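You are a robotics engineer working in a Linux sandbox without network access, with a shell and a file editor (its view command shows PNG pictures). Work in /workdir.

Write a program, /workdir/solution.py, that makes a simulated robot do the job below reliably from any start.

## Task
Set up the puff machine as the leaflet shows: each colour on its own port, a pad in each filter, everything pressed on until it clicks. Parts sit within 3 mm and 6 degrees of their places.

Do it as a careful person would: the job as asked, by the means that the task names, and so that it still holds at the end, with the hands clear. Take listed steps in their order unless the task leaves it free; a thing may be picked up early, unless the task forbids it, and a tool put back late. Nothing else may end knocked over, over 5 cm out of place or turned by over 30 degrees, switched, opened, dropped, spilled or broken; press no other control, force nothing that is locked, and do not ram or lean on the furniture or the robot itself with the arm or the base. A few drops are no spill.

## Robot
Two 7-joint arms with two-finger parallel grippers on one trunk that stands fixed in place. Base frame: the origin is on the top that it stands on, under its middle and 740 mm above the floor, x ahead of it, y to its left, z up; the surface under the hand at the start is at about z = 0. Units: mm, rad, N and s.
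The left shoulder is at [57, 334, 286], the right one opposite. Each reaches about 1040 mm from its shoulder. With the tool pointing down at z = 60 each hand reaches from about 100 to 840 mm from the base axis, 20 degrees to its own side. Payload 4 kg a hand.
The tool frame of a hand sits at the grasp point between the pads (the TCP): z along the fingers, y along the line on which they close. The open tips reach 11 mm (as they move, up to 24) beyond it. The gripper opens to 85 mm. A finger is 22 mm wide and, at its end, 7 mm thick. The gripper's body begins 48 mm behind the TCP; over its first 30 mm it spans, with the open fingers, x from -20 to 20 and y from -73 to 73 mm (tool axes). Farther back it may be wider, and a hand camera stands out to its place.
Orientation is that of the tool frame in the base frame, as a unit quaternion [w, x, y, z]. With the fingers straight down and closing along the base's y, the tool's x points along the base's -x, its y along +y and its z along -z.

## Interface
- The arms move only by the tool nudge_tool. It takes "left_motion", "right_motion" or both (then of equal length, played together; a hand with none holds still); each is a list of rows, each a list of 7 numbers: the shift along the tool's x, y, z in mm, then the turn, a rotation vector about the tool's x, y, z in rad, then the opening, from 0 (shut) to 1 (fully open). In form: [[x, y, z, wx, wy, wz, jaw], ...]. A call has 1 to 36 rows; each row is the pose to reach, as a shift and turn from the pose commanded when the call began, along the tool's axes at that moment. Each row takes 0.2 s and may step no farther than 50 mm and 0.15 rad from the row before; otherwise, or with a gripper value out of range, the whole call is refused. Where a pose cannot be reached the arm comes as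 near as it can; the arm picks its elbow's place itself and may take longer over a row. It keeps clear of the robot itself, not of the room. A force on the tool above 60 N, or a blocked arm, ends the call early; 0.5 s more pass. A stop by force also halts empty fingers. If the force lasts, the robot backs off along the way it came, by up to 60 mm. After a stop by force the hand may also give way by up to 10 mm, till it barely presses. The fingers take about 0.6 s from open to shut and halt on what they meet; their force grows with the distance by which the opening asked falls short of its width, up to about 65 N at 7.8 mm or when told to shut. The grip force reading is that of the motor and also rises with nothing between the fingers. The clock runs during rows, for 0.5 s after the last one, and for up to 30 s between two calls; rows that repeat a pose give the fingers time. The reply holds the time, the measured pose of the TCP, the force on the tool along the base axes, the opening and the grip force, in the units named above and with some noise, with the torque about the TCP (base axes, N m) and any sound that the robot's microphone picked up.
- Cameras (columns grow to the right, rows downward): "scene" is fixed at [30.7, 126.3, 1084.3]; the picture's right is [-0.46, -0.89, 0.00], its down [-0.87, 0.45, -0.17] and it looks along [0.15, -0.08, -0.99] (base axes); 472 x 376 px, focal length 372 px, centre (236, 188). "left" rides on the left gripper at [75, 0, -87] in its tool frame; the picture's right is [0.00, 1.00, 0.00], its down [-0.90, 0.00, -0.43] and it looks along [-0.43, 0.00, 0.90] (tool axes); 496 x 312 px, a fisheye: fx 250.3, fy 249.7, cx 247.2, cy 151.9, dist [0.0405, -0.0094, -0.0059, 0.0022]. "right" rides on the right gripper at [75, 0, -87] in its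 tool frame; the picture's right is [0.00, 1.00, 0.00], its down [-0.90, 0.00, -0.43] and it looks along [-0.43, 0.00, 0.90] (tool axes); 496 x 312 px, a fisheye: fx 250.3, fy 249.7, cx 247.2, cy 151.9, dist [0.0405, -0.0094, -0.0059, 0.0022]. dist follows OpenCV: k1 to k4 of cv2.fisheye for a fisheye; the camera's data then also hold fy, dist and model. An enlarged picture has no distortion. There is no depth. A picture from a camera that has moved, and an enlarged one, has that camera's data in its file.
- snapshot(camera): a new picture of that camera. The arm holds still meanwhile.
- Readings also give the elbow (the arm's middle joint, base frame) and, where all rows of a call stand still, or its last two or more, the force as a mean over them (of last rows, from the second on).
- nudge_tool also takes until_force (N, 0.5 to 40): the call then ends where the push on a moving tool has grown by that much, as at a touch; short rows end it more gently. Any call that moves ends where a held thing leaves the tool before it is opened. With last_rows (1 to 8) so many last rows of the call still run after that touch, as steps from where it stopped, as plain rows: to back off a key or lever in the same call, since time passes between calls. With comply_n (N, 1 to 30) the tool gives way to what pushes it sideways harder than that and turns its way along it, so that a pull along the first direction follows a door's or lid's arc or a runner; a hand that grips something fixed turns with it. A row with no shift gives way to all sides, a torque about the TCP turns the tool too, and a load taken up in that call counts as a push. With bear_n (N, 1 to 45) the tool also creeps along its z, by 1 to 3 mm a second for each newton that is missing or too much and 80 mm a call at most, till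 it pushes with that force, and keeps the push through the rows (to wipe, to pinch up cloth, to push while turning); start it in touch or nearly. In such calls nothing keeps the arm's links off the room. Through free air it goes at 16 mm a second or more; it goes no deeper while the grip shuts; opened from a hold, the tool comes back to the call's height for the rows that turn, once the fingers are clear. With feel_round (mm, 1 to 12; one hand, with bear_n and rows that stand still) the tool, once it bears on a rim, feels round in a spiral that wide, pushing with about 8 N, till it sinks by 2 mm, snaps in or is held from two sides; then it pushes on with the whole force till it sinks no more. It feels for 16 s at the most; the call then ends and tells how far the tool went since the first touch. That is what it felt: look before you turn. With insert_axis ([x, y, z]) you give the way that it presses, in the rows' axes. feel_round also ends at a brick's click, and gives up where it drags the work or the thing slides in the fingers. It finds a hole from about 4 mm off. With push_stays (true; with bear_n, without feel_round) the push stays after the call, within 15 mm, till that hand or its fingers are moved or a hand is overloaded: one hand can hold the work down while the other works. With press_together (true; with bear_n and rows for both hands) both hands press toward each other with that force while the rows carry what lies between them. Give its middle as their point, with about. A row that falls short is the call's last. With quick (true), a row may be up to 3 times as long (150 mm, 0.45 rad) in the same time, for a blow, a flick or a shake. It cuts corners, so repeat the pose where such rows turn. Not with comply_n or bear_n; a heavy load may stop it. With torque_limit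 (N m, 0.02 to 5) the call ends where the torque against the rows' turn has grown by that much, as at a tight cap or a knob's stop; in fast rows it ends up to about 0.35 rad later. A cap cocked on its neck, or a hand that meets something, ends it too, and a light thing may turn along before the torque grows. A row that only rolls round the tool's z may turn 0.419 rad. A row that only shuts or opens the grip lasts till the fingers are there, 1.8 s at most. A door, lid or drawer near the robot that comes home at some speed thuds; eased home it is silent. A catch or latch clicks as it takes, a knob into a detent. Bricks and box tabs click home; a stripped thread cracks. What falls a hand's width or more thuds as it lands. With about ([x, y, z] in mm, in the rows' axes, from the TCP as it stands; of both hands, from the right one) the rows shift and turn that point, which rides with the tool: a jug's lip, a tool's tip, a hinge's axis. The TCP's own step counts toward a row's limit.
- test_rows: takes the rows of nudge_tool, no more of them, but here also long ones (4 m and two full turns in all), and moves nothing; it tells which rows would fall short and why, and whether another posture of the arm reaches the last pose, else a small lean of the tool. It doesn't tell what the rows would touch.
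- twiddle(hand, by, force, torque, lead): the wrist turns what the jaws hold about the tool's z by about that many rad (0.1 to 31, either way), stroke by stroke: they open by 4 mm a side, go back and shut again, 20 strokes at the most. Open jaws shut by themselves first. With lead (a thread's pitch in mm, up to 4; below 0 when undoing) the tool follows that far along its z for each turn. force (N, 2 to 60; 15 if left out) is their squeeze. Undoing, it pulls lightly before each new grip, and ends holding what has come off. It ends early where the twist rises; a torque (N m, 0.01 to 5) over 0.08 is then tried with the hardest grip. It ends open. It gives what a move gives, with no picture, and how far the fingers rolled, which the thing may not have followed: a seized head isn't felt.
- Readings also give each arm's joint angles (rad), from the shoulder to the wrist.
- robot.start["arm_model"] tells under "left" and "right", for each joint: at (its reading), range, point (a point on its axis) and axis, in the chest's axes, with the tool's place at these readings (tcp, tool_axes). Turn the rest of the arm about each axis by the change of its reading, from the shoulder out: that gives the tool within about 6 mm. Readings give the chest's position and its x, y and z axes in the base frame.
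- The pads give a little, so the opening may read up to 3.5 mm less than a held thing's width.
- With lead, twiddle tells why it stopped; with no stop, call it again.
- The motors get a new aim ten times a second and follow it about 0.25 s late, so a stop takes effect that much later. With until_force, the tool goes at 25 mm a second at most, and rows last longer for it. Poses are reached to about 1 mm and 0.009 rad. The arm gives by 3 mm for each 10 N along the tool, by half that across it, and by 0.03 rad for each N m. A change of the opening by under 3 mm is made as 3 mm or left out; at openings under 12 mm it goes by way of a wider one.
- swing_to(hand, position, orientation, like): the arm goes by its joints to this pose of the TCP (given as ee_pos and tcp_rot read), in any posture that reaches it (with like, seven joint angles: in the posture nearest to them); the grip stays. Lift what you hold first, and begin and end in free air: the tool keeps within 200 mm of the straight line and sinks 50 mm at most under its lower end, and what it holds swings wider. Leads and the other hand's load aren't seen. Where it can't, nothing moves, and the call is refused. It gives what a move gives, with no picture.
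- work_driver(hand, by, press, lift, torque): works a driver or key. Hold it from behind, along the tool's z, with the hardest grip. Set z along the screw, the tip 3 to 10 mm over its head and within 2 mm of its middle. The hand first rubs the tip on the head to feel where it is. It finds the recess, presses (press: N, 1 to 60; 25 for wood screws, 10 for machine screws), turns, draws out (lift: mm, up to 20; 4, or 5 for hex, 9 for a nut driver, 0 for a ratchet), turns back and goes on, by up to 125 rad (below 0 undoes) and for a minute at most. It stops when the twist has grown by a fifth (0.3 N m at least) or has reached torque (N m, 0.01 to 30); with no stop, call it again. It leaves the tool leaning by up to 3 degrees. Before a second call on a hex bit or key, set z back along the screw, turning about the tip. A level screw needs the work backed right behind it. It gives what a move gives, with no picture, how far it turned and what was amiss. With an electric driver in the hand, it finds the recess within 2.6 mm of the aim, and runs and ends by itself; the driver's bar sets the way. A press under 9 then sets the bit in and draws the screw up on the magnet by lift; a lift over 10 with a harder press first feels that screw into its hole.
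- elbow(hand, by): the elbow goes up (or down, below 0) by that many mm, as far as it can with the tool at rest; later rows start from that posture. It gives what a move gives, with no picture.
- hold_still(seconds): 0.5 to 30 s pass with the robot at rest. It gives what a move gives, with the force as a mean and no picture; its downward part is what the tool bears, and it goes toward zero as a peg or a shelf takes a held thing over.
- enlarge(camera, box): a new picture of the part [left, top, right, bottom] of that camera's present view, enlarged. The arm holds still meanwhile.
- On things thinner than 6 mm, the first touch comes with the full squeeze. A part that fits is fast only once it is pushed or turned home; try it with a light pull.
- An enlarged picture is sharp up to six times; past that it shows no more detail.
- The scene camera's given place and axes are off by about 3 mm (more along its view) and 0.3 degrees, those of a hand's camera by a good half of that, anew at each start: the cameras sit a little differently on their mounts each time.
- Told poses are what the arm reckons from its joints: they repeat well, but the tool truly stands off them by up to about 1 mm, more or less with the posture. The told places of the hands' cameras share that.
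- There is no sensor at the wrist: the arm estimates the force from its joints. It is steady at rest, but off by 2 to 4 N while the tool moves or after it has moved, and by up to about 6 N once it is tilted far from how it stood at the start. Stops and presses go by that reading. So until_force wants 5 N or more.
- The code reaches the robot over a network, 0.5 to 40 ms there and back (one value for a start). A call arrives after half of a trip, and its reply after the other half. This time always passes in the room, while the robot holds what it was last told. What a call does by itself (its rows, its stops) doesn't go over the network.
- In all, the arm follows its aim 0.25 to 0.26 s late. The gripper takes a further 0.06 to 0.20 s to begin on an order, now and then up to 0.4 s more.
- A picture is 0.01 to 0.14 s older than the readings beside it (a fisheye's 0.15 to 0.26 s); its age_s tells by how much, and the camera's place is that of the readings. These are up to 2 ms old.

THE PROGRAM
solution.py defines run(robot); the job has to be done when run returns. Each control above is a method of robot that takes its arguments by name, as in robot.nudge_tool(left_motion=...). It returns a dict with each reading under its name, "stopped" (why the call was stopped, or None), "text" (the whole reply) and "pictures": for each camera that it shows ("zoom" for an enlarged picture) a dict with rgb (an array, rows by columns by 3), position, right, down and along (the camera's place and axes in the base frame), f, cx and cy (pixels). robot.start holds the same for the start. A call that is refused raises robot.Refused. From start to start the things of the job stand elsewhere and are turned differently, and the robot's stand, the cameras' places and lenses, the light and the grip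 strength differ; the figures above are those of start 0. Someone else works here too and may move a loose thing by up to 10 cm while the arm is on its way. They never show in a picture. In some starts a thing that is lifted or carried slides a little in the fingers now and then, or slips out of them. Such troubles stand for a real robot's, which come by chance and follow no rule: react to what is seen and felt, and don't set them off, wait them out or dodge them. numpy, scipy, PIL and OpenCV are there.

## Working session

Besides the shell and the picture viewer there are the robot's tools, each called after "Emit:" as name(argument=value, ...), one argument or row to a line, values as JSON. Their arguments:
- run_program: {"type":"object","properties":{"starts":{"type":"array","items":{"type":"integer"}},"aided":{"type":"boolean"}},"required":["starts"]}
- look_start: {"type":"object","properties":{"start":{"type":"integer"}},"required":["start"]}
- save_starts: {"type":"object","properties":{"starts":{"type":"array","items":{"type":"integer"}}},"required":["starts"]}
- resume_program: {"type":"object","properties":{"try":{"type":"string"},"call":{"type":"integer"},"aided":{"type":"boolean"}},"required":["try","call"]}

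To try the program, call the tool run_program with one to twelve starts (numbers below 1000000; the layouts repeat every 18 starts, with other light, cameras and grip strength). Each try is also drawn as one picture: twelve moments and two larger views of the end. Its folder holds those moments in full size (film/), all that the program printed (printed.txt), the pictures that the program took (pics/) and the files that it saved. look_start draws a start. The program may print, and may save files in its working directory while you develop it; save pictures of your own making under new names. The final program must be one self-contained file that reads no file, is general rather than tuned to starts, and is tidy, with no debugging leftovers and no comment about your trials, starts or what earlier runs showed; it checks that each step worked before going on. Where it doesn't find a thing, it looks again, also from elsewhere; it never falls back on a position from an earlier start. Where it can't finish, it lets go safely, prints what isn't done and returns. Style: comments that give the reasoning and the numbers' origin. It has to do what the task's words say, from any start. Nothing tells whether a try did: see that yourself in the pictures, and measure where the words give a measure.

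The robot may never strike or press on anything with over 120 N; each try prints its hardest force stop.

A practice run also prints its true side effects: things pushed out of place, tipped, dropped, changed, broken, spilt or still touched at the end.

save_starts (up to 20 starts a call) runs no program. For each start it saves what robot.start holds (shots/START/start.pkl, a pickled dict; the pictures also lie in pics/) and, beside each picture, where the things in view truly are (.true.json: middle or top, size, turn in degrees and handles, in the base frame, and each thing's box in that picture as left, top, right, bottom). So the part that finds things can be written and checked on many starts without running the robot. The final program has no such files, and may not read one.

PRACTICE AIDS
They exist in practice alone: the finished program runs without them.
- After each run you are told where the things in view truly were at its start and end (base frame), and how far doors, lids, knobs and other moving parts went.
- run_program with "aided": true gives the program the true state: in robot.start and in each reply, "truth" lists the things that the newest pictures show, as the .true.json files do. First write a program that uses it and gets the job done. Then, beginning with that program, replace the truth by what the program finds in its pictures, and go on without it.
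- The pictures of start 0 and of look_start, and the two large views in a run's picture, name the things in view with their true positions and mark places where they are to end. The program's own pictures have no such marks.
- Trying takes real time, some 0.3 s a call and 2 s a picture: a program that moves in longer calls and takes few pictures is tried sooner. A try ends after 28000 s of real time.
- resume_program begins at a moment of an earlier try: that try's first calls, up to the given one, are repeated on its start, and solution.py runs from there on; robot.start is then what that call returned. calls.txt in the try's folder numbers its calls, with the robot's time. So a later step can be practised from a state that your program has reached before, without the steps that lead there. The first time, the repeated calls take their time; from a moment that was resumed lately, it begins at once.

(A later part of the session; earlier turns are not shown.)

```bash
cd /workdir && cat src/g_parts.py
```

```text
# ---------------------------------------------------------------- finding and measuring the parts

class Thing:
    """A part or port at a pose. quality tells how well it matched its last picture, 0 to 1."""

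    def __init__(self, kind, colour, foot, axis=EZ):
        self.kind, self.colour, self.shape = kind, colour, SHAPES[kind]
        self.foot, self.axis = np.array(foot, float), unit(axis)
        self.quality = 0.0

    def __str__(self):
        return self.kind if self.kind in ("pad", "flow tube") else f"{self.colour} {self.kind}"

    @property
    def middle(self):
        return self.at(self.shape.length / 2)

    @property
    def bottom(self):
        return self.foot[2] + self.shape.lowest(self.axis)

    @property
    def tilt(self):
        return angle(self.axis, EZ)

    def at(self, height):
        return self.foot + height * self.axis

    def put(self, foot, axis):
        other = Thing(self.kind, self.colour, foot, axis)
        other.quality = self.quality
        return other

    def rated(self, quality):
        self.quality = float(quality)
        return self

    def carried(self, position, axes):
        """From the tool frame into the base frame."""
        return self.put(position + axes @ self.foot, axes @ self.axis)

    def in_tool(self, position, axes):
        return self.put((self.foot - position) @ axes, self.axis @ axes)

    def solids(self, grown=0.0):
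        return [drum(r + grown, low - grown, high + grown, self.foot, frame_of(self.axis))
                for r, low, high in self.shape.drums]

    def hulls(self, drums):
        """For each of the drums, points round both its ends."""
        circle = np.array([level(a) for a in np.arange(24) * np.pi / 12]) @ frame_of(self.axis).T
        return [np.vstack([self.at(low) + r * circle, self.at(high) + r * circle]) for r, low, high in drums]


def paint(outlines, size):
    """A mask of the convex hulls of lists of pixel positions."""
    mask = np.zeros(size[::-1], np.uint8)
    for pixels in outlines:
        corners = np.round((np.clip(pixels, -3000, 3000) - 0.5) * 8).astype(np.int32)
        cv2.fillConvexPoly(mask, cv2.convexHull(corners), 1, shift=3)
    return mask


def find_edges(thing, view, reach, blockers):
    """Looks for the thing's edges within reach (mm) of where its pose puts them.

    Returns the points in view, the way across each edge, how far that way the picture has it,
    how sure that is (0 to 1) and which points are on the silhouette.
    """
    axes = frame_of(thing.axis)
    local, across, outer = thing.shape.edges((view.eye - thing.foot) @ axes)
    points, across = thing.foot + local @ axes.T, across @ axes.T
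    seen = view.frames(points - reach * across) & view.frames(points + reach * across)
    # Starting a little toward the eye, so that what it stands on or in doesn't hide it.
    lifted = points + 1.5 * unit(view.eye - points)
    for side in (-0.7, 0.7):
        seen &= ~blockers.hides(lifted + side * across, view.eye)
    local, points, across, outer = local[seen], points[seen], across[seen], outer[seen]
    if len(points) == 0:
        return points, across, np.zeros(0), np.zeros(0), outer
    pixel = np.linalg.norm(thing.middle - view.eye) / view.f[0]
    blur = max(0.14, 0.1 * reach, 0.6 * pixel)
    offsets = np.linspace(-1, 1, 61) * (reach + 2.5 * blur)
    cell = offsets[1] - offsets[0]
    profiles = view.sample(view.rgb, points[:, None] + offsets[:, None] * across[:, None])
    slope = ndimage.gaussian_filter1d(profiles, blur / cell, axis=1, order=1) / cell
    # Scaled to the share of the brightness by which a sharp step would change it.
    scale = 2.5 * np.hypot(blur, 1.3 * pixel)
    strength = scale * np.linalg.norm(slope, axis=2) / (np.linalg.norm(profiles, axis=2).mean(axis=1)[:, None] + 25)
    if thing.colour != "white":
        # On the silhouette its own colour has to end; shadows and other things' edges don't do that.
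        low, high = thing.shape.painted[0][1], thing.shape.painted[-1][2]
        own = outer & (local[:, 2] >= low) & (local[:, 2] <= high)
        ending = -scale * ndimage.gaussian_filter1d(tint(profiles, thing.colour), 2 * blur / cell, axis=1, order=1) / cell
        strength[own] = (0.5 * np.minimum(strength, 0.5) * (0.4 + np.clip(ending / 0.08, 0, 1.6))
                         + np.maximum(ending, 0) * (reach > 1.5))[own]
    inner = strength[:, 1:-1]
    peaks = (inner > strength[:, :-2]) & (inner >= strength[:, 2:]) & (np.abs(offsets[1:-1]) <= reach)
    k = 1 + (peaks * inner / (1 + (offsets[1:-1] / reach) ** 2)).argmax(axis=1)
    before, peak, after = (strength[np.arange(len(k)), k + d] for d in (-1, 0, 1))
    shift = offsets[k] + cell * np.clip(0.5 * (after - before) / np.maximum(2 * peak - before - after, 1e-6), -1, 1)
    return points, across, shift, peaks.any(axis=1) * np.clip((peak - 0.02) / 0.07, 0, 1), outer


def fit(thing, view, blockers, reaches=(3, 2, 1.3, 0.9, 0.7), loose=(15, 15, 15), wobble=0.3, floor=None,
        loose_axes=np.eye(3)):
    """The pose near the given one whose edges lie on those of the picture.

    loose (mm, along loose_axes) and wobble (rad) tell how well the given pose is known;
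    floor is the height that its lowest point rests on.
    """
    first = thing
    for reach in reaches:
        points, across, shift, sure, outer = find_edges(thing, view, reach, blockers)
        if sure.sum() < 8:
            return first.put(first.foot, first.axis).rated(0.0)
        middle, pivots = thing.middle, frame_of(thing.axis)[:, :2]
        rows = np.column_stack([across, np.cross(points - middle, across) @ pivots])
        known_rows = np.diag(1 / np.r_[loose, wobble, wobble])
        known_rows[:3, :3] = known_rows[:3, :3] @ loose_axes.T
        known = known_rows @ np.r_[first.middle - middle, np.cross(thing.axis, first.axis) @ pivots]
        if floor is not None:
            rise = [(thing.shape.lowest(turn(0.02 * p) @ thing.axis) - thing.shape.lowest(turn(-0.02 * p) @ thing.axis))
                    / 0.04 - thing.shape.length / 2 * np.cross(p, thing.axis)[2] for p in pivots.T]
            known_rows = np.vstack([known_rows, np.r_[EZ, rise] / 0.1])
            known = np.r_[known, (floor - thing.bottom) / 0.1]
        change = np.zeros(5)
        for spread in (0.8, 0.4, 0.3, 0.25):
            # Edge points are good to some 0.2 mm, but neighbours err alike: ten count as one.
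            weight = sure / (1 + ((shift - rows @ change) / (spread * reach)) ** 2) ** 2 / (10 * 0.2 ** 2)
            change = np.linalg.solve(rows.T @ (weight[:, None] * rows) + known_rows.T @ known_rows,
                                     rows.T @ (weight * shift) + known_rows.T @ known)
        axis = turn(pivots @ change[3:]) @ thing.axis
        thing = thing.put(middle + change[:3] - axis * thing.shape.length / 2, axis)
    close = 0.3 + 0.5 * np.linalg.norm(thing.middle - view.eye) / view.f[0]
    matched = sure / (1 + ((shift - rows @ change) / close) ** 4)
    return thing.rated(matched.sum() / (len(matched) + 6))


# The tilts (degrees) in which each kind can come to rest, alone or leaning on something.
RESTS = {"cup": (0, 17, 35, 163, 180), "cover": (0, 17, 35, 90, 148, 180), "seal": (0, 65, 90, 115, 180),
         "e-cigarette": (0, 90), "pad": (0, 22, 90), "flow tube": (0, 90)}
IN_BLOCK = {"e-cigarette": 4.0, "flow tube": 12.0}      # the foot's height when it stands in a block
KINDS = {"red": ("cup", "cover", "seal", "e-cigarette"), "green": ("cup", "cover", "seal", "e-cigarette"),
         "white": ("pad", "flow tube")}


class Patch:
    """A picture round one spot, redrawn square to the line of sight at 1 mm to the pixel."""
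    SIZE = 240

    def __init__(self, view, spot):
        self.view, self.spot = view, spot
        self.axes, self.distance = frame_of(unit(spot - view.eye)), np.linalg.norm(spot - view.eye)
        self.points = self.point(np.dstack(np.meshgrid(*[np.arange(self.SIZE) + 0.5] * 2)))
        self.framed = view.frames(self.points)
        self.rgb = view.sample(view.rgb, self.points)

    def point(self, pixels):
        return self.spot + (pixels - self.SIZE / 2) @ self.axes[:, :2].T

    def project(self, points):
        local = (points - self.view.eye) @ self.axes
        return local[..., :2] / local[..., 2:] * self.distance + self.SIZE / 2

    def silhouette(self, thing, drums=None):
        return paint([self.project(hull) for hull in thing.hulls(drums or thing.shape.painted)], (self.SIZE,) * 2)

    def behind(self, solids):
        """Where the solids hide the spot's height."""
        way = self.points[::2, ::2].reshape(-1, 3) - self.view.eye
        ends = self.view.eye + way * (self.spot[2] - self.view.eye[2]) / np.minimum(way[:, 2:], -1)
        hidden = Space(solids).hides(ends, self.view.eye).reshape(self.SIZE // 2, -1).astype(np.uint8)
        return cv2.dilate(cv2.resize(hidden, (self.SIZE,) * 2), np.ones((5, 5))) > 0

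    def shows(self, colour, table):
        """0 to 1: how surely each pixel has the colour. table marks pixels that may be bare table."""
        if colour != "white":
            return np.clip((tint(self.rgb, colour) - 0.1) / 0.1, 0, 1) * self.framed
        grey = self.rgb.min(axis=2)
        bare = grey[table & (grey > 0.8 * self.rgb.max(axis=2))]
        ground = np.percentile(bare, 60) if len(bare) else 255
        return np.clip((grey / (ground + 1) - 1.06) / 0.08, 0, 1) * self.framed


def guesses(patch, evidence, colour, kinds, floors):
    """Slides each kind's silhouette in each resting pose over the evidence; gives the best few."""
    found, leeway = [], 32
    for kind, floor in itertools.product(kinds, floors):
        shape = SHAPES[kind]
        centre = (shape.painted[0][1] + shape.painted[-1][2]) / 2
        for tilt in np.radians(RESTS[kind]):
            bottom = IN_BLOCK[kind] if tilt == 0 and kind in IN_BLOCK else floor
            tried = []
            for heading in np.radians(np.arange(0, 360, 12) if np.sin(tilt) > 0.01 else [0]):
                axis = np.cos(tilt) * EZ + np.sin(tilt) * level(heading)
                height = bottom - shape.lowest(axis) + centre * axis[2]
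                seen_at = patch.view.at_height(patch.view.project(patch.spot), height)
                mask = patch.silhouette(Thing(kind, colour, seen_at - centre * axis, axis))
                x, y, w, h = cv2.boundingRect(mask)
                if w == 0:
                    continue
                x0, y0 = max(x - leeway, 0), max(y - leeway, 0)
                scores = cv2.matchTemplate(evidence[y0:y + h + leeway, x0:x + w + leeway],
                                           mask[y:y + h, x:x + w].astype(np.float32), cv2.TM_CCORR)
                _, score, _, (dx, dy) = cv2.minMaxLoc(scores)
                pixel = patch.view.project(patch.point(np.array([x0 + dx - x, y0 + dy - y]) + patch.SIZE / 2))
                tried.append((score, Thing(kind, colour, patch.view.at_height(pixel, height) - centre * axis, axis)))
            tried.sort(key=lambda pair: -pair[0])
            # A silhouette often looks alike from two sides; the edges will tell.
            found += tried[:1] + [pair for pair in tried if angle(pair[1].axis, tried[0][1].axis) > 0.5][:1]
    found.sort(key=lambda pair: -pair[0])
    return [thing for score, thing in found if score > max(0.7 * found[0][0], 40)][:18]


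def recognise(view, spot, colour, kinds, known, fixtures):
    """What of the colour lies at the spot besides the known things, as a fitted Thing, or None."""
    patch = Patch(view, spot)
    solids = view.robot_solids + [solid for other in known + fixtures for solid in other.solids()]
    pale = view.robot_solids + [solid for other in fixtures if other.kind != "machine" for solid in other.solids()]
    floors = {0.0} | {other.top for other in fixtures
                      if other.carries(view.at_height(view.project(spot), other.top + 10))}
    hidden = patch.behind(solids)
    shown = patch.shows(colour, patch.framed & ~hidden)
    if colour == "white":
        shown[patch.behind(pale)] = 0
    for thing in known:
        if thing.colour == colour and apart(thing.middle, spot) < 250:
            shown[cv2.dilate(patch.silhouette(thing), np.ones((3, 3))) > 0] = 0
    evidence = np.where(hidden | ~patch.framed, shown, 2.5 * shown - 1.5).astype(np.float32)
    blockers, best, best_score = Space(solids), None, 0.0
    for guess in guesses(patch, evidence, colour, kinds, floors):
        thing = fit(guess, view, blockers, loose=(15, 15, 6))
        score = max(evidence[patch.silhouette(thing) > 0].sum(), 0) ** 0.5 * thing.quality
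        if score > best_score and thing.quality > 0.4 and thing.bottom > -9:
            best, best_score = thing, score
    return best


def blobs(view, colour, known, fixtures):
    """Where a view shows the colour apart from the known things: (point, area in mm^2) each."""
    masked = [fixture for fixture in fixtures
              if fixture.kind == "leaflet" or (fixture.kind == "block" and colour == "white")]
    free = view.free * view.clear_of([solid for fixture in masked for solid in fixture.solids()] or ROBOT_BASE)
    for thing in known:
        if thing.colour == colour and view.frames(thing.middle, -60):
            margin = 1 + 2 * int(1.5 + 2 * view.f[0] / np.linalg.norm(thing.middle - view.eye))
            own = paint([view.project(hull) for hull in thing.hulls(thing.shape.drums)], view.size)
            free = free * (1 - cv2.dilate(own, np.ones((margin, margin))))
    if colour == "white":
        window = min(1 + 2 * int(60 * view.f[0] / view.eye[2]), 255)
        mask = (lightness(view.rgb, window) > 0.11) & (tint(view.rgb, "blue") > -0.3)
    else:
        mask = tint(view.rgb, colour) > 0.17
    _, _, stats, centres = cv2.connectedComponentsWithStats((mask * free).astype(np.uint8))
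    found = []
    for (_, _, width, height, count), centre in zip(stats[1:], centres[1:] + 0.5):
        point = view.at_height(centre, 14)
        pixel = np.linalg.norm(point - view.eye) / view.f[0]
        least = 250 if colour == "white" else 30
        if count >= 6 and least < count * pixel ** 2 < 8000 and max(width, height) * pixel < 190:
            found.append((point, count * pixel ** 2))
    return found


def calibrate(hand, views, ports):
    """Finds the error of the hand camera's told place together with the ports' places.

    The views are from all round and from two heights: only the true camera place lets each
    port stand at the same spot in all of them. Returns the ports as this hand reckons them.
    """
    ports, error = [port.put(port.foot, EZ) for port in ports], np.zeros(6)
    blockers = [Space(view.robot_solids) for view in views]
    # As the task states: about 2 mm and 0.2 degrees; the ports' places are free.
    firmness = 1 / np.r_[[2.0] * 3, [0.003] * 3, [20.0] * 2 * len(ports)]
    for reach in (6, 4, 2.5, 1.5, 1, 0.8):
        rows, shifts, sures = [], [], []
        for view, blocking in zip(views, blockers):
            view.correct(error)
            for k, port in enumerate(ports):
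                points, across, shift, sure, outer = find_edges(port, view, reach, blocking)
                row = np.zeros((len(points), len(firmness)))
                row[:, :3] = -across @ view.axes
                row[:, 3:6] = -np.cross(points - view.eye, across) @ view.axes
                row[:, 6 + 2 * k:8 + 2 * k] = across[:, :2]
                rows.append(row)
                shifts.append(shift)
                sures.append(sure * (outer | (reach < 2)))
        rows, shift, sure = np.vstack(rows), np.concatenate(shifts), np.concatenate(sures)
        change = np.zeros(len(firmness))
        for spread in (1.0, 0.6, 0.4):
            weight = sure / (1 + ((shift - rows @ change) / (spread * reach)) ** 2) ** 2 / (10 * 0.25 ** 2)
            change = np.linalg.solve(rows.T @ (weight[:, None] * rows) + np.diag(firmness ** 2),
                                     rows.T @ (weight * shift) - firmness ** 2 * np.r_[error, 0 * change[6:]])
        error = error + change[:6]
        for port, step in zip(ports, change[6:].reshape(-1, 2)):
            port.foot[:2] += step
    matched = (sure * (np.abs(shift - rows @ change) < 0.5)).sum() / max(len(sure), 1)
    if matched < 0.4:
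        raise Trouble(f"the ports match only {matched:.0%} of their edges in the {hand.side} camera")
    hand.camera_error = error
    return [port.rated(matched) for port in ports]
```

```bash
cd /workdir && cat src/h_scene.py
```

```text
# ---------------------------------------------------------------- getting about without touching

def spare(clearance, least, ample):
    """A cost: infinite below the least clearance, 1 there, 0 from the ample one on."""
    return np.inf if clearance < least else max((ample - clearance) / (ample - least), 0) ** 2


class Scene:
    """What is known to stand where, and the two hands moving and looking among it."""

    def __init__(self, robot):
        readings = dict(robot.start)
        self.hands = [Hand(robot, readings, side) for side in ("left", "right")]
        self.fixtures, self.loose = [], []
        self.stacks = {}            # by colour: the port and what is fitted on it
        # Walls aren't mapped. The table is a rectangle square to the machine, so the smallest
        # such rectangle round everything seen on it is free of walls; leaving it has a cost.
        self.indoors = [hand.pose[0][:2] for hand in self.hands] + [(0, 385), (0, -385), (-60, 0), (520, 0)]
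        self.table_axes = np.eye(2)
        self.rests = {hand: self.rest_angles(hand, 0.0) for hand in self.hands}

    def other(self, hand):
        return self.hands[hand is self.hands[0]]

    def things(self):
        return self.loose + [thing for stack in self.stacks.values() for thing in stack]

    def solids(self, without=()):
        return [solid for item in self.fixtures + self.things() if item not in without for solid in item.solids()]

    def obstacles(self, hand, without=()):
        """What this hand has to keep clear of while the other rests."""
        other = self.other(hand)
        return Space(ROBOT_BASE + self.solids(without) + other.solids(self.rests[other]))

    def outdoors(self, points):
        """How far the points stand out of the rectangle known to be free of walls."""
        known, points = np.array(self.indoors) @ self.table_axes, points[..., :2] @ self.table_axes
        return np.maximum(np.maximum(known.min(axis=0) - points, points - known.max(axis=0)).max(axis=-1), 0)

    def clearances(self, space, hand, angles, gap):
        """Room round fingers, gripper body and arm; the fingers' height; the way out of doors."""
        elbow, wrist, position, axes = hand.forward(angles)
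        fingers, body = (position + points @ axes.T for points in gripper_skin(round(gap)))
        arm = np.vstack([np.linspace(position - 200 * axes[:, 2], wrist, 4), np.linspace(wrist, elbow, 8)[1:]])
        return (space.distance(fingers, 30).min(), min(space.distance(body, 40).min(), body[:, 2].min()),
                min(space.distance(arm, 110).min(), arm[:, 2].min()) - 52, fingers[:, 2].min(),
                max(self.outdoors(body).max(), self.outdoors(np.r_[wrist[:2] + 50, 0]),
                    self.outdoors(np.r_[wrist[:2] - 50, 0])))

    def crowding(self, space, hand, angles, gap, tight=True):
        """The cost of a posture's nearness to things. Only gripping may come tight."""
        fingers, body, arm, height, outdoors = self.clearances(space, hand, angles, gap)
        if height < (0.5 if tight else 30):
            return np.inf
        return (4 * spare(fingers, *((0.8, 6) if tight else (18, 30)))
                + 3 * spare(body, *((3.5, 18) if tight else (18, 40))) + 2 * spare(arm, 5, 45) + (outdoors / 60) ** 2)

    def rest_angles(self, hand, outward):
        """Drawn in and high, turned outward by so much, the camera toward the middle."""
        heading = outward * hand.outward
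        position = hand.shoulder * (1, 1, 0) + 215 * level(heading) + 400 * EZ
        return hand.joints(position, about_z(heading + hand.outward * np.pi / 2) @ DOWN)[0]

    def choose_rests(self):
        for hand in self.hands:
            for outward in (1.2, 0.9, 0.6, 0.3, 0.0):
                angles = self.rest_angles(hand, outward)
                if self.clearances(Space(ROBOT_BASE), hand, angles, FULL_GAP)[4] == 0 or outward == 0:
                    self.rests[hand] = angles
                    break

    def rest(self, hand):
        position, axes = hand.forward(self.rests[hand])[2:]
        if np.linalg.norm(hand.pose[0] - position) > 15:
            self.travel(hand, position, axes, make_room=False)

    def route(self, space, hand, position, axes):
        """The lowest way to a pose that has room, as lists of joint angles between its corners."""
        ends = [hand.pose, (position, axes)]
        load = skin(hand.load.solids(), 12) if hand.load else None

        def room(angles):
            fingers, body, arm, height, outdoors = self.clearances(space, hand, angles, hand.gap)
            if load is not None:
                _, _, tcp, tool = hand.forward(angles)
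                points = tcp + load @ tool.T
                fingers, height = min(fingers, space.distance(points, 30).min()), min(height, points[:, 2].min())
            return min(fingers, body, arm + 10, height), outdoors

        def raised(pose, height):
            for rise in np.linspace(max(height - pose[0][2], 0), 0, 6):
                angles, cost = hand.joints(pose[0] + rise * EZ, pose[1])
                if cost < np.inf:
                    break
            return angles

        first, last = (hand.joints(*pose)[0] for pose in ends)
        (room_first, out_first), (room_last, out_last) = room(first), room(last)
        wanted, allowed = min(20, room_first - 1, room_last - 1), max(out_first, out_last, 15) + 10
        best = (-np.inf, None)
        for rise, radius in [(0, 0), (50, 0), (100, 0), (160, 0), (100, 400), (230, 0), (200, 400), (300, 330)]:
            height = min(min(pose[0][2] for pose in ends) + rise, 400)
            corners = [first, raised(ends[0], height), raised(ends[1], height), last]
            if radius:      # by way of an upright pose in front of the shoulder
                middle = (corners[1] + corners[2]) / 2
                via = hand.joints(hand.shoulder * (1, 1, 0) + radius * level(middle[0]) + height * EZ, DOWN)[0]
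                corners.insert(2, np.r_[via[:6], middle[6]])
            legs = [hand.arc(a, b) for a, b in zip(corners, corners[1:]) if np.abs(a - b).max() > 1e-3] or [[last]]
            path = np.vstack([first] + legs)
            least = np.inf
            for angles in np.vstack([path[1:], (path[1:] + path[:-1]) / 2]):
                clear, outdoors = room(angles)
                least = min(least, clear - max(outdoors - allowed, 0) / 10)
                if least < min(best[0], wanted):
                    break
            if least >= wanted:
                return legs
            best = max(best, (least, legs), key=lambda pair: pair[0])
        if best[0] < min(4, wanted):
            raise Trouble(f"the {hand.side} hand has no clear way to {position.round()}")
        return best[1]

    def travel(self, hand, position, axes, make_room=True):
        if make_room:
            self.rest(self.other(hand))
        space = Space(ROBOT_BASE + self.solids() + self.other(hand).solids())
        # The arm lags its aim and so cuts corners; a repeated pose lets it catch up.
        poses = [pose for leg in self.route(space, hand, position, axes)
                 for pose in zip(*hand.forward(np.vstack([leg, leg[-1]]))[2:])]
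        stopped = hand.follow(poses[:-1])
        if stopped:
            raise Trouble(f"the {hand.side} hand was stopped on its way: {stopped}")
        # The arm shares the tool's roll with its elbow, which creeps round over many moves.
        planned = hand.joints(position, axes)[0]
        if np.linalg.norm(hand.reading("elbow") - hand.forward(planned)[0]) > 70 or np.abs(
                hand.reading("joint angles") * hand.signs - planned).max() > 0.7:
            hand.swing(position, axes)
        if np.linalg.norm(hand.pose[0] - position) > 10 or angle(hand.pose[1][:, 0], axes[:, 0]) > 0.1:
            raise Trouble(f"the {hand.side} hand did not get to {position.round()}")

    def view(self, hand, reply, name):
        return View(reply["pictures"][name], hand, hand.solids_in_own_view() + self.other(hand).solids() + ROBOT_BASE)

    def snapshot(self, hand):
        return self.view(hand, hand.call("snapshot", camera=hand.side), hand.side)

    def close_up(self, hand, points, margin):
        """An enlarged picture of the points with a margin (mm) round them."""
        position, axes = hand.pose
        local = ((np.atleast_2d(points) - position) @ axes - CAMERA) @ CAMERA_AXES
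        distance = np.linalg.norm(local, axis=1, keepdims=True)
        pixels = (248, 154) + 255 * np.arccos(local[:, 2:] / distance) * unit(local[:, :2])
        low, high = (pixels - 255 * margin / distance).min(axis=0), (pixels + 255 * margin / distance).max(axis=0)
        half = int(np.clip((high - low).max() / 2, 42, 155))       # six times is as sharp as it gets
        x, y = np.clip((low + high) / 2, half, np.array([496, 312]) - half).astype(int).tolist()
        return self.view(hand, hand.call("enlarge", camera=hand.side, box=[x - half, y - half, x + half, y + half]), "zoom")

    def vantages(self, hand, spot, distance, rolls=12):
        """Poses that have the spot in the middle of the picture, with their joint angles and costs."""
        heading = np.arctan2(*(spot - hand.shoulder)[1::-1])
        leans, turns = np.array(list(itertools.product((0, 0.3, 0.6, 0.85, -0.3), np.arange(rolls) + 0.5))).T
        axes = about_z(heading) @ about_y(-leans) @ about_z(turns * 2 * np.pi / rolls) @ DOWN
        positions = spot - axes @ (CAMERA + distance * CAMERA_AXES[:, 2])
        angles, costs = hand.joints(positions, axes)
        slant = np.arccos(-(axes @ CAMERA_AXES[:, 2])[:, 2])
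        return positions, axes, angles, costs + np.abs(leans) + ((slant - 0.45) / 0.3) ** 2

    def approach(self, spot, distance, unlike=(), hands=None):
        """Takes a camera to where it sees the spot well, if it can from another side than before."""
        around = spot + np.array([0 * EZ] + [14 * level(a) for a in np.arange(8) * np.pi / 4])
        sight = Space(ROBOT_BASE + self.solids([thing for thing in self.things() if apart(thing.middle, spot) < 20]))
        around = around[sight.distance(around, 5) > 0]
        options = []
        for hand in hands or self.hands:
            now = hand.joints(*hand.pose)[0]
            resting = np.abs(now - self.rests[hand]).max() < 0.2
            for scale in (1, 1.3):
                for position, axes, angles, cost in zip(*self.vantages(hand, spot, scale * distance)):
                    eye = position + axes @ CAMERA
                    cost += 0.25 * np.abs(angles - now).max() + 0.5 * resting + 3 * (scale - 1)
                    cost += sum(6 * max(1 - angle(eye - spot, before - spot) / 0.7, 0) for before in unlike)
                    options.append((cost, hand, position, axes, angles, eye))
        spaces, best = {hand: self.obstacles(hand) for hand in self.hands}, (np.inf,)
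        for cost, hand, position, axes, angles, eye in sorted(options, key=lambda option: option[0]):
            if cost >= best[0]:
                break
            cost += self.crowding(spaces[hand], hand, angles, FULL_GAP, tight=False)
            cost += 8 * sight.hides(around, eye).mean() if len(around) else 0
            if cost < best[0]:
                best = (cost, hand, position, axes)
        if best[0] == np.inf:
            raise Trouble(f"no camera gets to see {spot.round()}")
        _, hand, position, axes = best
        if hand.load is None and hand.opening < FULL_GAP:
            hand.set_opening(FULL_GAP)
        self.travel(hand, position, axes)
        return hand
```

```bash
cd /workdir && cat src/i_survey.py dev/x_log.py dev/x_survey.py dev/lib.py dev/build.py
```

```text
# ---------------------------------------------------------------- learning what is where

# The leaflet's steps in its order: the kind and the colour of the port that it goes over.
STEPS = [(kind, colour) for kind in ("cup", "pad", "cover", "seal", "e-cigarette") for colour in ("red", "green")]
STEPS.append(("flow tube", "white"))


def own_colour(kind, port_colour):
    return "white" if kind in KINDS["white"] else port_colour


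class Survey(Scene):
    """Finds the fixtures and the parts, and finds again what has been moved or dropped."""

    def start_up(self):
        """Both hands straight up over the tallest thing (the leaflet, 265 mm), then to rest."""
        for hand in self.hands:
            position, axes = hand.pose
            hand.go(np.r_[position[:2], max(position[2], 385)], axes)
        for hand in sorted(self.hands, key=lambda hand: -hand.outward * hand.pose[0][1]):
            # A hand starts at its roll joint's limit, at either end of the range.
            position, axes = hand.pose
            roll = (hand.reading("joint angles") * hand.signs)[6]
            hand.go(position, axes @ about_z(-np.sign(roll) * max(abs(roll) - 1.6, 0)))
            hand.swing(*hand.pose)
            self.travel(hand, *hand.forward(self.rests[hand])[2:], make_room=False)

    def panorama(self, hand, station):
        """Four snapshots all round from one place; the camera slants, so they cover the table."""
        heading = np.arctan2(*(station - hand.shoulder)[1::-1])
        poses = [about_z(heading + (k + 0.5) * np.pi / 2) @ DOWN for k in range(4)]
        roll = hand.joints(*hand.pose)[0][6]
        views = []
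        for axes in sorted(poses, key=lambda axes: -np.sign(roll) * hand.joints(station, axes)[0][6]):
            self.travel(hand, station, axes)
            views.append(self.snapshot(hand))
        return views

    @staticmethod
    def balance(hand, views):
        """Most of what the camera sees is the grey table, which gives its colour cast."""
        points = table_grid(10)[25:70, 50:130].copy()
        pixels = np.vstack([view.sample(view.picture["rgb"], points)[view.sample(view.free, points) > 0.99]
                            for view in views]) + 1.0
        hand.colour_cast = np.median(pixels / pixels.mean(axis=1, keepdims=True), axis=0)
        for view in views:
            view.balance(hand.colour_cast)

    def find_fixtures(self):
        """Returns the snapshots that it took."""
        views, found = [], None
        for x, y in ((400, 170), (520, 60), (280, 100)):
            for hand in self.hands:
                views += self.panorama(hand, np.array([x, y * hand.outward, 400.0]))
                self.balance(hand, [view for view in views if view.hand is hand])
            found = find_machine(views)
            if found is None:
                continue
            machine, ports = found
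            leaflet = find_leaflet(views, machine)
            self.fixtures = [machine] + ([leaflet] if leaflet else [])
            self.fixtures += find_blocks(views, self.fixtures)
            self.stacks = {colour: [Thing("port", colour, foot)] for colour, foot in ports.items()}
            if len(self.fixtures) == 4:
                break
        if not self.fixtures:
            raise Trouble("the machine was not found")
        self.table_axes = self.fixtures[0].axes[:2, :2]
        self.indoors += list(skin(self.solids(), 300)[:, :2])
        return views

    def calibrate_cameras(self, views):
        """Also places the ports exactly, and the machine's body by them."""
        machine, ports = self.fixtures[0], [stack[0] for stack in self.stacks.values()]
        tops = np.array([port.at(14) for port in ports])
        found = []
        for hand in self.hands[::-1]:
            space, poses = self.obstacles(hand), []
            # High enough to pass over e-cigarettes in the blocks, which aren't placed yet.
            for distance, rolls in ((235, (1, 4, 7, 10)), (370, (2, 8))):
                positions, axes, angles, costs = self.vantages(hand, tops.mean(axis=0), distance)
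                for roll in rolls:
                    tried = {k: costs[k] + abs(k % 12 - roll) + self.crowding(space, hand, angles[k], FULL_GAP, False)
                             for k in range(len(costs))
                             if abs(k % 12 - roll) <= 1 and costs[k] < np.inf and positions[k][2] > 140}
                    k = min(tried, key=tried.get, default=None)
                    if k is not None and tried[k] < np.inf:
                        poses.append((angles[k][6], positions[k], axes[k]))
            if len(poses) < 3:
                continue
            close, side = [], np.sign(hand.joints(*hand.pose)[0][6])
            for _, position, axes in sorted(poses, key=lambda pose: -side * pose[0]):
                self.travel(hand, position, axes)
                close.append(self.close_up(hand, tops, 26))
            found.append(calibrate(hand, close, ports))
            views.append(self.snapshot(hand))
        if not found:
            raise Trouble("no hand gets over the machine")
        for port, measured in zip(ports, zip(*found)):
            port.foot = np.mean([each.foot for each in measured], axis=0)
        for view in views:
            view.correct(view.hand.camera_error)
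        # The ports stand on the body's middle line, the outer ones 35 mm from its ends.
        first, *_, last = sorted((port.foot for port in ports), key=lambda foot: foot @ machine.axes[:, 0])
        machine = Fixture("machine", [*(first + last)[:2] / 2, np.arctan2(*(last - first)[1::-1])])
        machine.size[0] = apart(first, last) / 2 + 35.5
        self.fixtures[0] = machine
        pale = [np.log(view.rgb.min(axis=2) + 4) for view in views]
        self.fixtures = [Fixture("block", settle_outline(views, pale, old.place, block_outline, (3, 2, 2), 0.3)[0])
                         if old.kind == "block" else old for old in self.fixtures]

    def missing(self, colour):
        """The kinds of this colour of which not all are known."""
        held = [hand.load for hand in self.hands if hand.load]
        return [kind for kind in KINDS[colour] if (2 if kind == "pad" else 1) > sum(
            (thing.kind, thing.colour) == (kind, colour) for thing in self.things() + held)]

    def note(self, thing):
        """Takes a part in; a record of it at another place is out of date then."""
        same = [old for old in self.loose if (old.kind, old.colour) == (thing.kind, thing.colour)]
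        if thing.kind not in self.missing(thing.colour):
            if not same:
                return
            self.loose.remove(min(same, key=lambda old: apart(old.middle, thing.middle)))
        self.loose.append(thing)
        self.indoors += [thing.middle[:2] - 45, thing.middle[:2] + 45]

    def rested(self, thing, view, without=()):
        """The size in one picture gives the height to some 3 mm; what it rests on gives it exactly."""
        blockers = Space(view.robot_solids + self.solids(without))
        floors = [0.0] + [fixture.top for fixture in self.fixtures if fixture.carries(thing.middle)]
        floors += [other.at(other.shape.length)[2] for other in self.loose if other not in without
                   and other.kind == "pad" and other.tilt < 0.1 and apart(other.middle, thing.middle) < 20]
        axis, wobble = thing.axis, 0.3
        if min(thing.tilt, np.pi - thing.tilt) < 0.1:
            axis, wobble = EZ * np.sign(axis[2]), 1e-4
            if thing.kind in IN_BLOCK:
                floors, wobble = [IN_BLOCK[thing.kind]], 0.01
        floor = min(floors, key=lambda height: abs(height - thing.bottom))
        if abs(floor - thing.bottom) > (6 if thing.kind not in IN_BLOCK else 15):
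            return thing
        start = thing.put(thing.middle - axis * thing.shape.length / 2, axis)
        sight = unit(start.middle - view.eye)
        start.foot = start.foot + sight * (floor - start.bottom) / min(sight[2], -0.3)
        settled = fit(start, view, blockers, (1.5, 1, 0.7), wobble=wobble, floor=floor)
        return settled if settled.quality > 0.75 * thing.quality else thing

    def take_in(self, view, spot, colour, radius=45):
        """Recognises what the picture shows of the colour near the spot."""
        tried = []
        for _ in range(4):
            near = [(area, point) for point, area in blobs(view, colour, self.things(), self.fixtures)
                    if apart(point, spot) < radius + np.sqrt(area) / 2 and all(apart(point, p) > 4 for p in tried)]
            if not near:
                break
            point = max(near, key=lambda pair: pair[0])[1]
            tried.append(point)
            thing = recognise(view, point, colour, KINDS[colour], self.things(), self.fixtures)
            if thing and view.frames(thing.middle, 10):
                self.note(self.rested(thing, view))

    def look_at_block(self, block, unlike=()):
        """Finds what stands in its holes; returns where the camera was."""
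        holes = block.origin + np.outer(BLOCK_HOLES, block.axes[:, 0])
        # From its side, so that the things in it don't hide each other.
        ends = [block.origin + 300 * EZ + side * 140 * block.axes[:, 0] for side in (-1, 1)]
        hand = self.approach(block.origin + 50 * EZ, 330, [*ends, *unlike])
        view = self.close_up(hand, np.vstack([holes + 24 * EZ, holes + 108 * EZ]), 22)
        for colour in KINDS:
            for kind in set(self.missing(colour)) & set(IN_BLOCK):
                blockers = Space(view.robot_solids + self.solids())
                tried = [fit(Thing(kind, colour, hole + IN_BLOCK[kind] * EZ), view, blockers, (4, 2.5, 1.5, 1, 0.8),
                             loose=(3, 3, 0.1), wobble=0.01) for hole in holes]
                painted = [thing for thing in tried if thing.quality > 0.4 and (colour == "white" or np.median(tint(
                    view.sample(view.rgb, np.linspace(thing.at(35), thing.at(85), 9)[None]), colour)) > 0.15)]
                if painted:
                    self.note(max(painted, key=lambda thing: thing.quality))
        return view.eye

    def follow_up(self, views, colours, visited):
        """Goes to look closely at what the snapshots show of missing parts."""
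        for colour in colours:
            while self.missing(colour):
                seen = [blob for view in views for blob in blobs(view, colour, self.things(), self.fixtures)]
                points = np.array([point for point, _ in seen])
                options = []
                for point, area in seen:
                    eyes = [eye for old, old_colour, eye in visited if old_colour == colour and apart(old, point) < 25]
                    # A part lies still in all views; ghosts of tall or far things don't.
                    votes = min((np.linalg.norm(points - point, axis=1) < 15).sum(), 3)
                    reach = min(apart(point, hand.shoulder) for hand in self.hands)
                    if len(eyes) < 2 and reach < 1000 and point[0] > 0 and self.outdoors(point) < 300:
                        unlike_pad = abs(np.log(area / 950)) if colour == "white" else -np.log(area) / 8
                        options.append((3 * len(eyes) - votes + unlike_pad + self.outdoors(point) / 100, point, eyes))
                if not options or sum(old_colour == colour for _, old_colour, _ in visited) > 14:
                    break
                _, point, eyes = min(options, key=lambda option: option[0])
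                visited.append((point, colour, point + 300 * EZ))
                try:
                    hand = self.approach(point, 290, eyes)
                except Trouble:
                    continue
                view = self.close_up(hand, point, 72)
                visited[-1] = (point, colour, view.eye)
                for each in KINDS:
                    if self.missing(each):
                        self.take_in(view, point, each)

    def survey(self):
        self.start_up()
        views = self.find_fixtures()
        self.choose_rests()
        self.calibrate_cameras(views)
        for block in self.fixtures:
            if block.kind == "block":
                self.look_at_block(block)
        self.follow_up(views, KINDS, [])
        self.choose_rests()

    def search(self, kind, colour, near=None):
        """Looks for a missing part: where it was last, then all over the table."""
        machine, visited = self.fixtures[0], []
        spots = [] if near is None else [near * (1, 1, 0)] * 2
        spots += [machine.origin + machine.axes @ (x, y, 0)
                  for x in (0, -280, 280, -520, 520) for y in (-130, 130)]
        blocks = [block for block in self.fixtures if block.kind == "block" and kind in IN_BLOCK and near is None]
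        for block in blocks:
            eyes = []
            while kind in self.missing(colour) and len(eyes) < 2:
                eyes.append(self.look_at_block(block, eyes))
        eyes = []
        for spot in spots:
            if kind not in self.missing(colour):
                return
            try:
                hand = self.approach(spot, 400, eyes[-1:])
            except Trouble:
                continue
            view = self.snapshot(hand)
            eyes.append(view.eye)
            self.follow_up([view], [colour], visited)

class Recorder:
    """dev: logs replies for offline replay"""
    def __init__(s,robot):
        s.r=robot; s.start=robot.start; s.Refused=robot.Refused; s.log=[s.strip(robot.start)]; s.truth={}; s.see(robot.start)
    def see(s,r):
        T=r.get('truth',[]); names={t['name'] for t in T if t['name'] not in ('filter pad','parts block')}
        s.truth={k:v for k,v in s.truth.items() if k[0] not in names}
        for t in T: s.truth[(t['name'],tuple(t['centre']))]=t
    def strip(s,r):
        r=dict(r); r['pictures']={k:{a:b for a,b in p.items() if a!='rgb'} for k,p in r.get('pictures',{}).items()}; return r
    def __getattr__(s,n):
        def f(**k):
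            try: r=getattr(s.r,n)(**k)
            except s.Refused as e:
                print('REFUSED',n,e); s.log.append({'refused':str(e),'control':n}); raise
            s.log.append({**s.strip(r),'control':n,'args':k}); s.see(r)
            if r.get('stopped') and not k.get('until_force'): print('   stop:',len(s.log)-1,r['stopped'])
            return r
        return f
    def save(s):
        import pickle; pickle.dump(s.log,open('log.pkl','wb'))
def truth_of(rec,th):
    name={'cup':'filter cup','cover':'filter cover'}.get(th.kind,th.kind); name={'pad':'filter pad','flow tube':'flow tube'}.get(th.kind,f'{th.colour} {name}')
    T=[t for t in rec.truth.values() if t['name']==name]
    return min(T,key=lambda t:apart(t['centre'],th.middle)) if T else None
def against(rec,th):
    t=truth_of(rec,th); s=f'{th} q{th.quality:.2f} tilt {np.degrees(th.tilt):.0f}'
    return s+(f"/{t['tilt']} d{(th.middle-t['centre']).round(1).tolist()}" if t else f' at {th.middle.round(1).tolist()}')

def run(robot):
    import time
    rec=Recorder(robot); job=Survey(rec); t=time.process_time()
    try:
        job.survey()
        for colour in KINDS:
            for kind in job.missing(colour): print('search',kind,colour); job.search(kind,colour)
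    finally:
        rec.save()
        print('cpu',round(time.process_time()-t),[h.camera_error.round(4).tolist() for h in job.hands],[f.kind for f in job.fixtures])
        for th in job.loose: print(against(rec,th))
import sys,json,glob,pickle,time
sys.path.insert(0,'/workdir/dev')
for f in sorted(glob.glob('/workdir/src/*.py')): exec(compile(open(f).read(),f,'exec'))
np.set_printoptions(precision=2,suppress=True,linewidth=170)
def tile(ims,cols):
    ims=[cv2.cvtColor(i,cv2.COLOR_GRAY2BGR) if i.ndim==2 else i for i in ims]
    H=max(i.shape[0] for i in ims); W=max(i.shape[1] for i in ims); rows=(len(ims)+cols-1)//cols
    M=np.zeros((rows*H,cols*W,3),np.uint8)
    for k,i in enumerate(ims): M[k//cols*H:k//cols*H+i.shape[0],k%cols*W:k%cols*W+i.shape[1]]=i
    return M
def u8(a,s=1,o=0): return np.clip(a*s+o,0,255).astype(np.uint8)
def pano(run):
    out,truth=pickle.load(open(glob.glob(f'/workdir/runs/{run}/out.pkl')[0],'rb')); rd={}
    hands={s:Hand(None,rd,s) for s in ('left','right')}; views=[]
    for side,pic,st in out:
        rd.update(st); h=hands[side]; o=hands['left' if side=='right' else 'right']
        views.append(View(pic,h,h.solids_in_own_view()+o.solids()+ROBOT_BASE))
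    return views,truth,hands
def loadpic(f):
    c=json.load(open(f+'.json')); c={k:(np.array(v) if isinstance(v,list) else v) for k,v in c.items()}
    c['rgb']=cv2.imread(f+'.png')[:,:,::-1].copy(); return c
def cast_of(views):
    px=np.vstack([v.picture['rgb'][(v.free>0)&(v.picture['rgb'].min(2)>40)][::7] for v in views]).astype(float); return np.median(px/px.mean(1,keepdims=True),0)
def wb(views):
    for h in {v.hand for v in views}:
        vs=[v for v in views if v.hand is h]; h.colour_cast=cast_of(vs)
        for v in vs: v.balance(h.colour_cast)
def start_views(s):
    d=pickle.load(open(f'/workdir/shots/{s}/start.pkl','rb')); hands={k:Hand(None,d,k) for k in ('left','right')}; views=[]
    for k,h in hands.items():
        o=hands['left' if k=='right' else 'right']; views.append(View(d['pictures'][k],h,h.solids_in_own_view()+o.solids()+ROBOT_BASE))
    T={}
    for f in glob.glob(f'/workdir/shots/{s}/pics/*.true.json'):
        for t in json.load(open(f))['things']: T[(t['name'],tuple(t['centre']))]=t
    return views,list(T.values()),hands
def overlay(view,things,blockers=None,sc=1):
    im=view.picture['rgb'][:,:,::-1].copy(); im=u8(255*(im/255.)**0.75)
    for th in things:
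        P,M,s,sure,outer=find_edges(th,view,0.7,blockers or Space(ROBOT_BASE[:1]))
        for u,w,o,d in zip(view.project(P),sure,outer,s):
            cv2.circle(im,(int(u[0]),int(u[1])),1,((0,255,255) if o else (255,255,0)) if w>0.5 and abs(d)<0.4 else (255,0,255),-1)
    return im
import sys,glob
# build.py [extra dev files]: joins src/*.py (and the extras) into solution.py
parts=[open(f).read() for f in sorted(glob.glob('/workdir/src/*.py'))]+[open(f).read() for f in sys.argv[1:]]
open('/workdir/solution.py','w').write(''.join(parts))
```

```bash
cd /workdir && ls runs/012_start1 runs/012_start1/pics | head -120; cat runs/012_start1/printed.txt; cat runs/012_start1/calls.txt | cut -c1-150 | tail -45
```

```text
runs/012_start1:
calls.txt
film
film.png
log.pkl
pics
printed.txt
solution.py

runs/012_start1/pics:
000_left.json
000_left.png
000_right.json
000_right.png
000_scene.json
000_scene.png
015_left.json
015_left.png
017_left.json
017_left.png
020_left.json
020_left.png
022_left.json
022_left.png
029_right.json
029_right.png
031_right.json
031_right.png
034_right.json
034_right.png
036_right.json
036_right.png
039_zoom.json
039_zoom.png
041_zoom.json
041_zoom.png
044_zoom.json
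044_zoom.png
048_zoom.json
048_zoom.png
050_zoom.json
050_zoom.png
052_zoom.json
052_zoom.png
053_right.json
053_right.png
059_zoom.json
059_zoom.png
061_zoom.json
061_zoom.png
064_zoom.json
064_zoom.png
068_zoom.json
068_zoom.png
070_zoom.json
070_zoom.png
072_zoom.json
072_zoom.png
073_left.json
073_left.png
076_zoom.json
076_zoom.png
080_zoom.json
080_zoom.png
082_zoom.json
082_zoom.png
085_zoom.json
085_zoom.png
088_zoom.json
088_zoom.png
090_zoom.json
090_zoom.png
093_zoom.json
093_zoom.png
095_zoom.json
095_zoom.png
098_zoom.json
098_zoom.png
100_zoom.json
100_zoom.png
cpu 39 [[2.2909, -0.6574, -0.7128, -0.0, -0.0046, -0.0001], [0.2724, 1.1259, -2.6075, 0.0015, 0.0061, -0.0008]] ['machine', 'leaflet', 'block', 'block']
green e-cigarette q0.80 tilt 0/0 d[-0.7, 0.7, -0.0]
red e-cigarette q0.67 tilt 0/0 d[-0.4, 0.3, 0.0]
flow tube q0.65 tilt 1/0 d[1.1, 0.1, 0.0]
red cover q0.69 tilt 0/0 d[-0.6, -0.4, -0.5]
red cup q0.77 tilt 0/0 d[-0.9, 0.7, -0.5]
pad q0.75 tilt 0/0 d[-0.8, 0.6, -0.0]
red seal q0.78 tilt 94/90 d[-5.4, -2.4, -12.6]
pad q0.67 tilt 5/0 d[-0.1, -0.8, -4.4]
green seal q0.83 tilt 87/90 d[1.1, 1.8, -0.3]
green cup q0.62 tilt 16/34 d[-1.1, 1.9, 0.4]
green cover q0.78 tilt 0/0 d[-4.8, -0.2, -0.5]
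35 77.2 s nudge_tool
36 80.0 s swing_to
37 80.0 s enlarge
38 81.7 s nudge_tool
39 81.7 s enlarge
40 84.2 s nudge_tool
41 84.2 s enlarge
42 85.0 s snapshot
43 89.4 s nudge_tool
44 94.1 s nudge_tool
45 96.7 s swing_to
46 96.7 s enlarge
47 98.2 s nudge_tool
48 98.2 s enlarge
49 100.8 s nudge_tool
50 100.8 s enlarge
51 104.1 s nudge_tool
52 106.5 s swing_to
53 106.5 s enlarge
54 108.1 s nudge_tool
55 108.1 s enlarge
56 110.7 s nudge_tool
57 110.7 s enlarge
58 111.5 s snapshot
59 115.4 s nudge_tool
60 115.4 s enlarge
61 119.8 s nudge_tool
62 122.5 s nudge_tool
63 122.5 s enlarge
64 126.4 s nudge_tool
65 126.4 s enlarge
66 132.8 s nudge_tool
67 132.8 s enlarge
68 140.3 s nudge_tool
69 140.3 s enlarge
70 146.0 s nudge_tool
71 146.0 s enlarge
72 151.5 s nudge_tool
73 151.5 s enlarge
74 156.6 s nudge_tool
75 156.6 s enlarge
76 162.1 s nudge_tool
77 162.1 s enlarge
78 169.2 s nudge_tool
79 169.2 s enlarge
```

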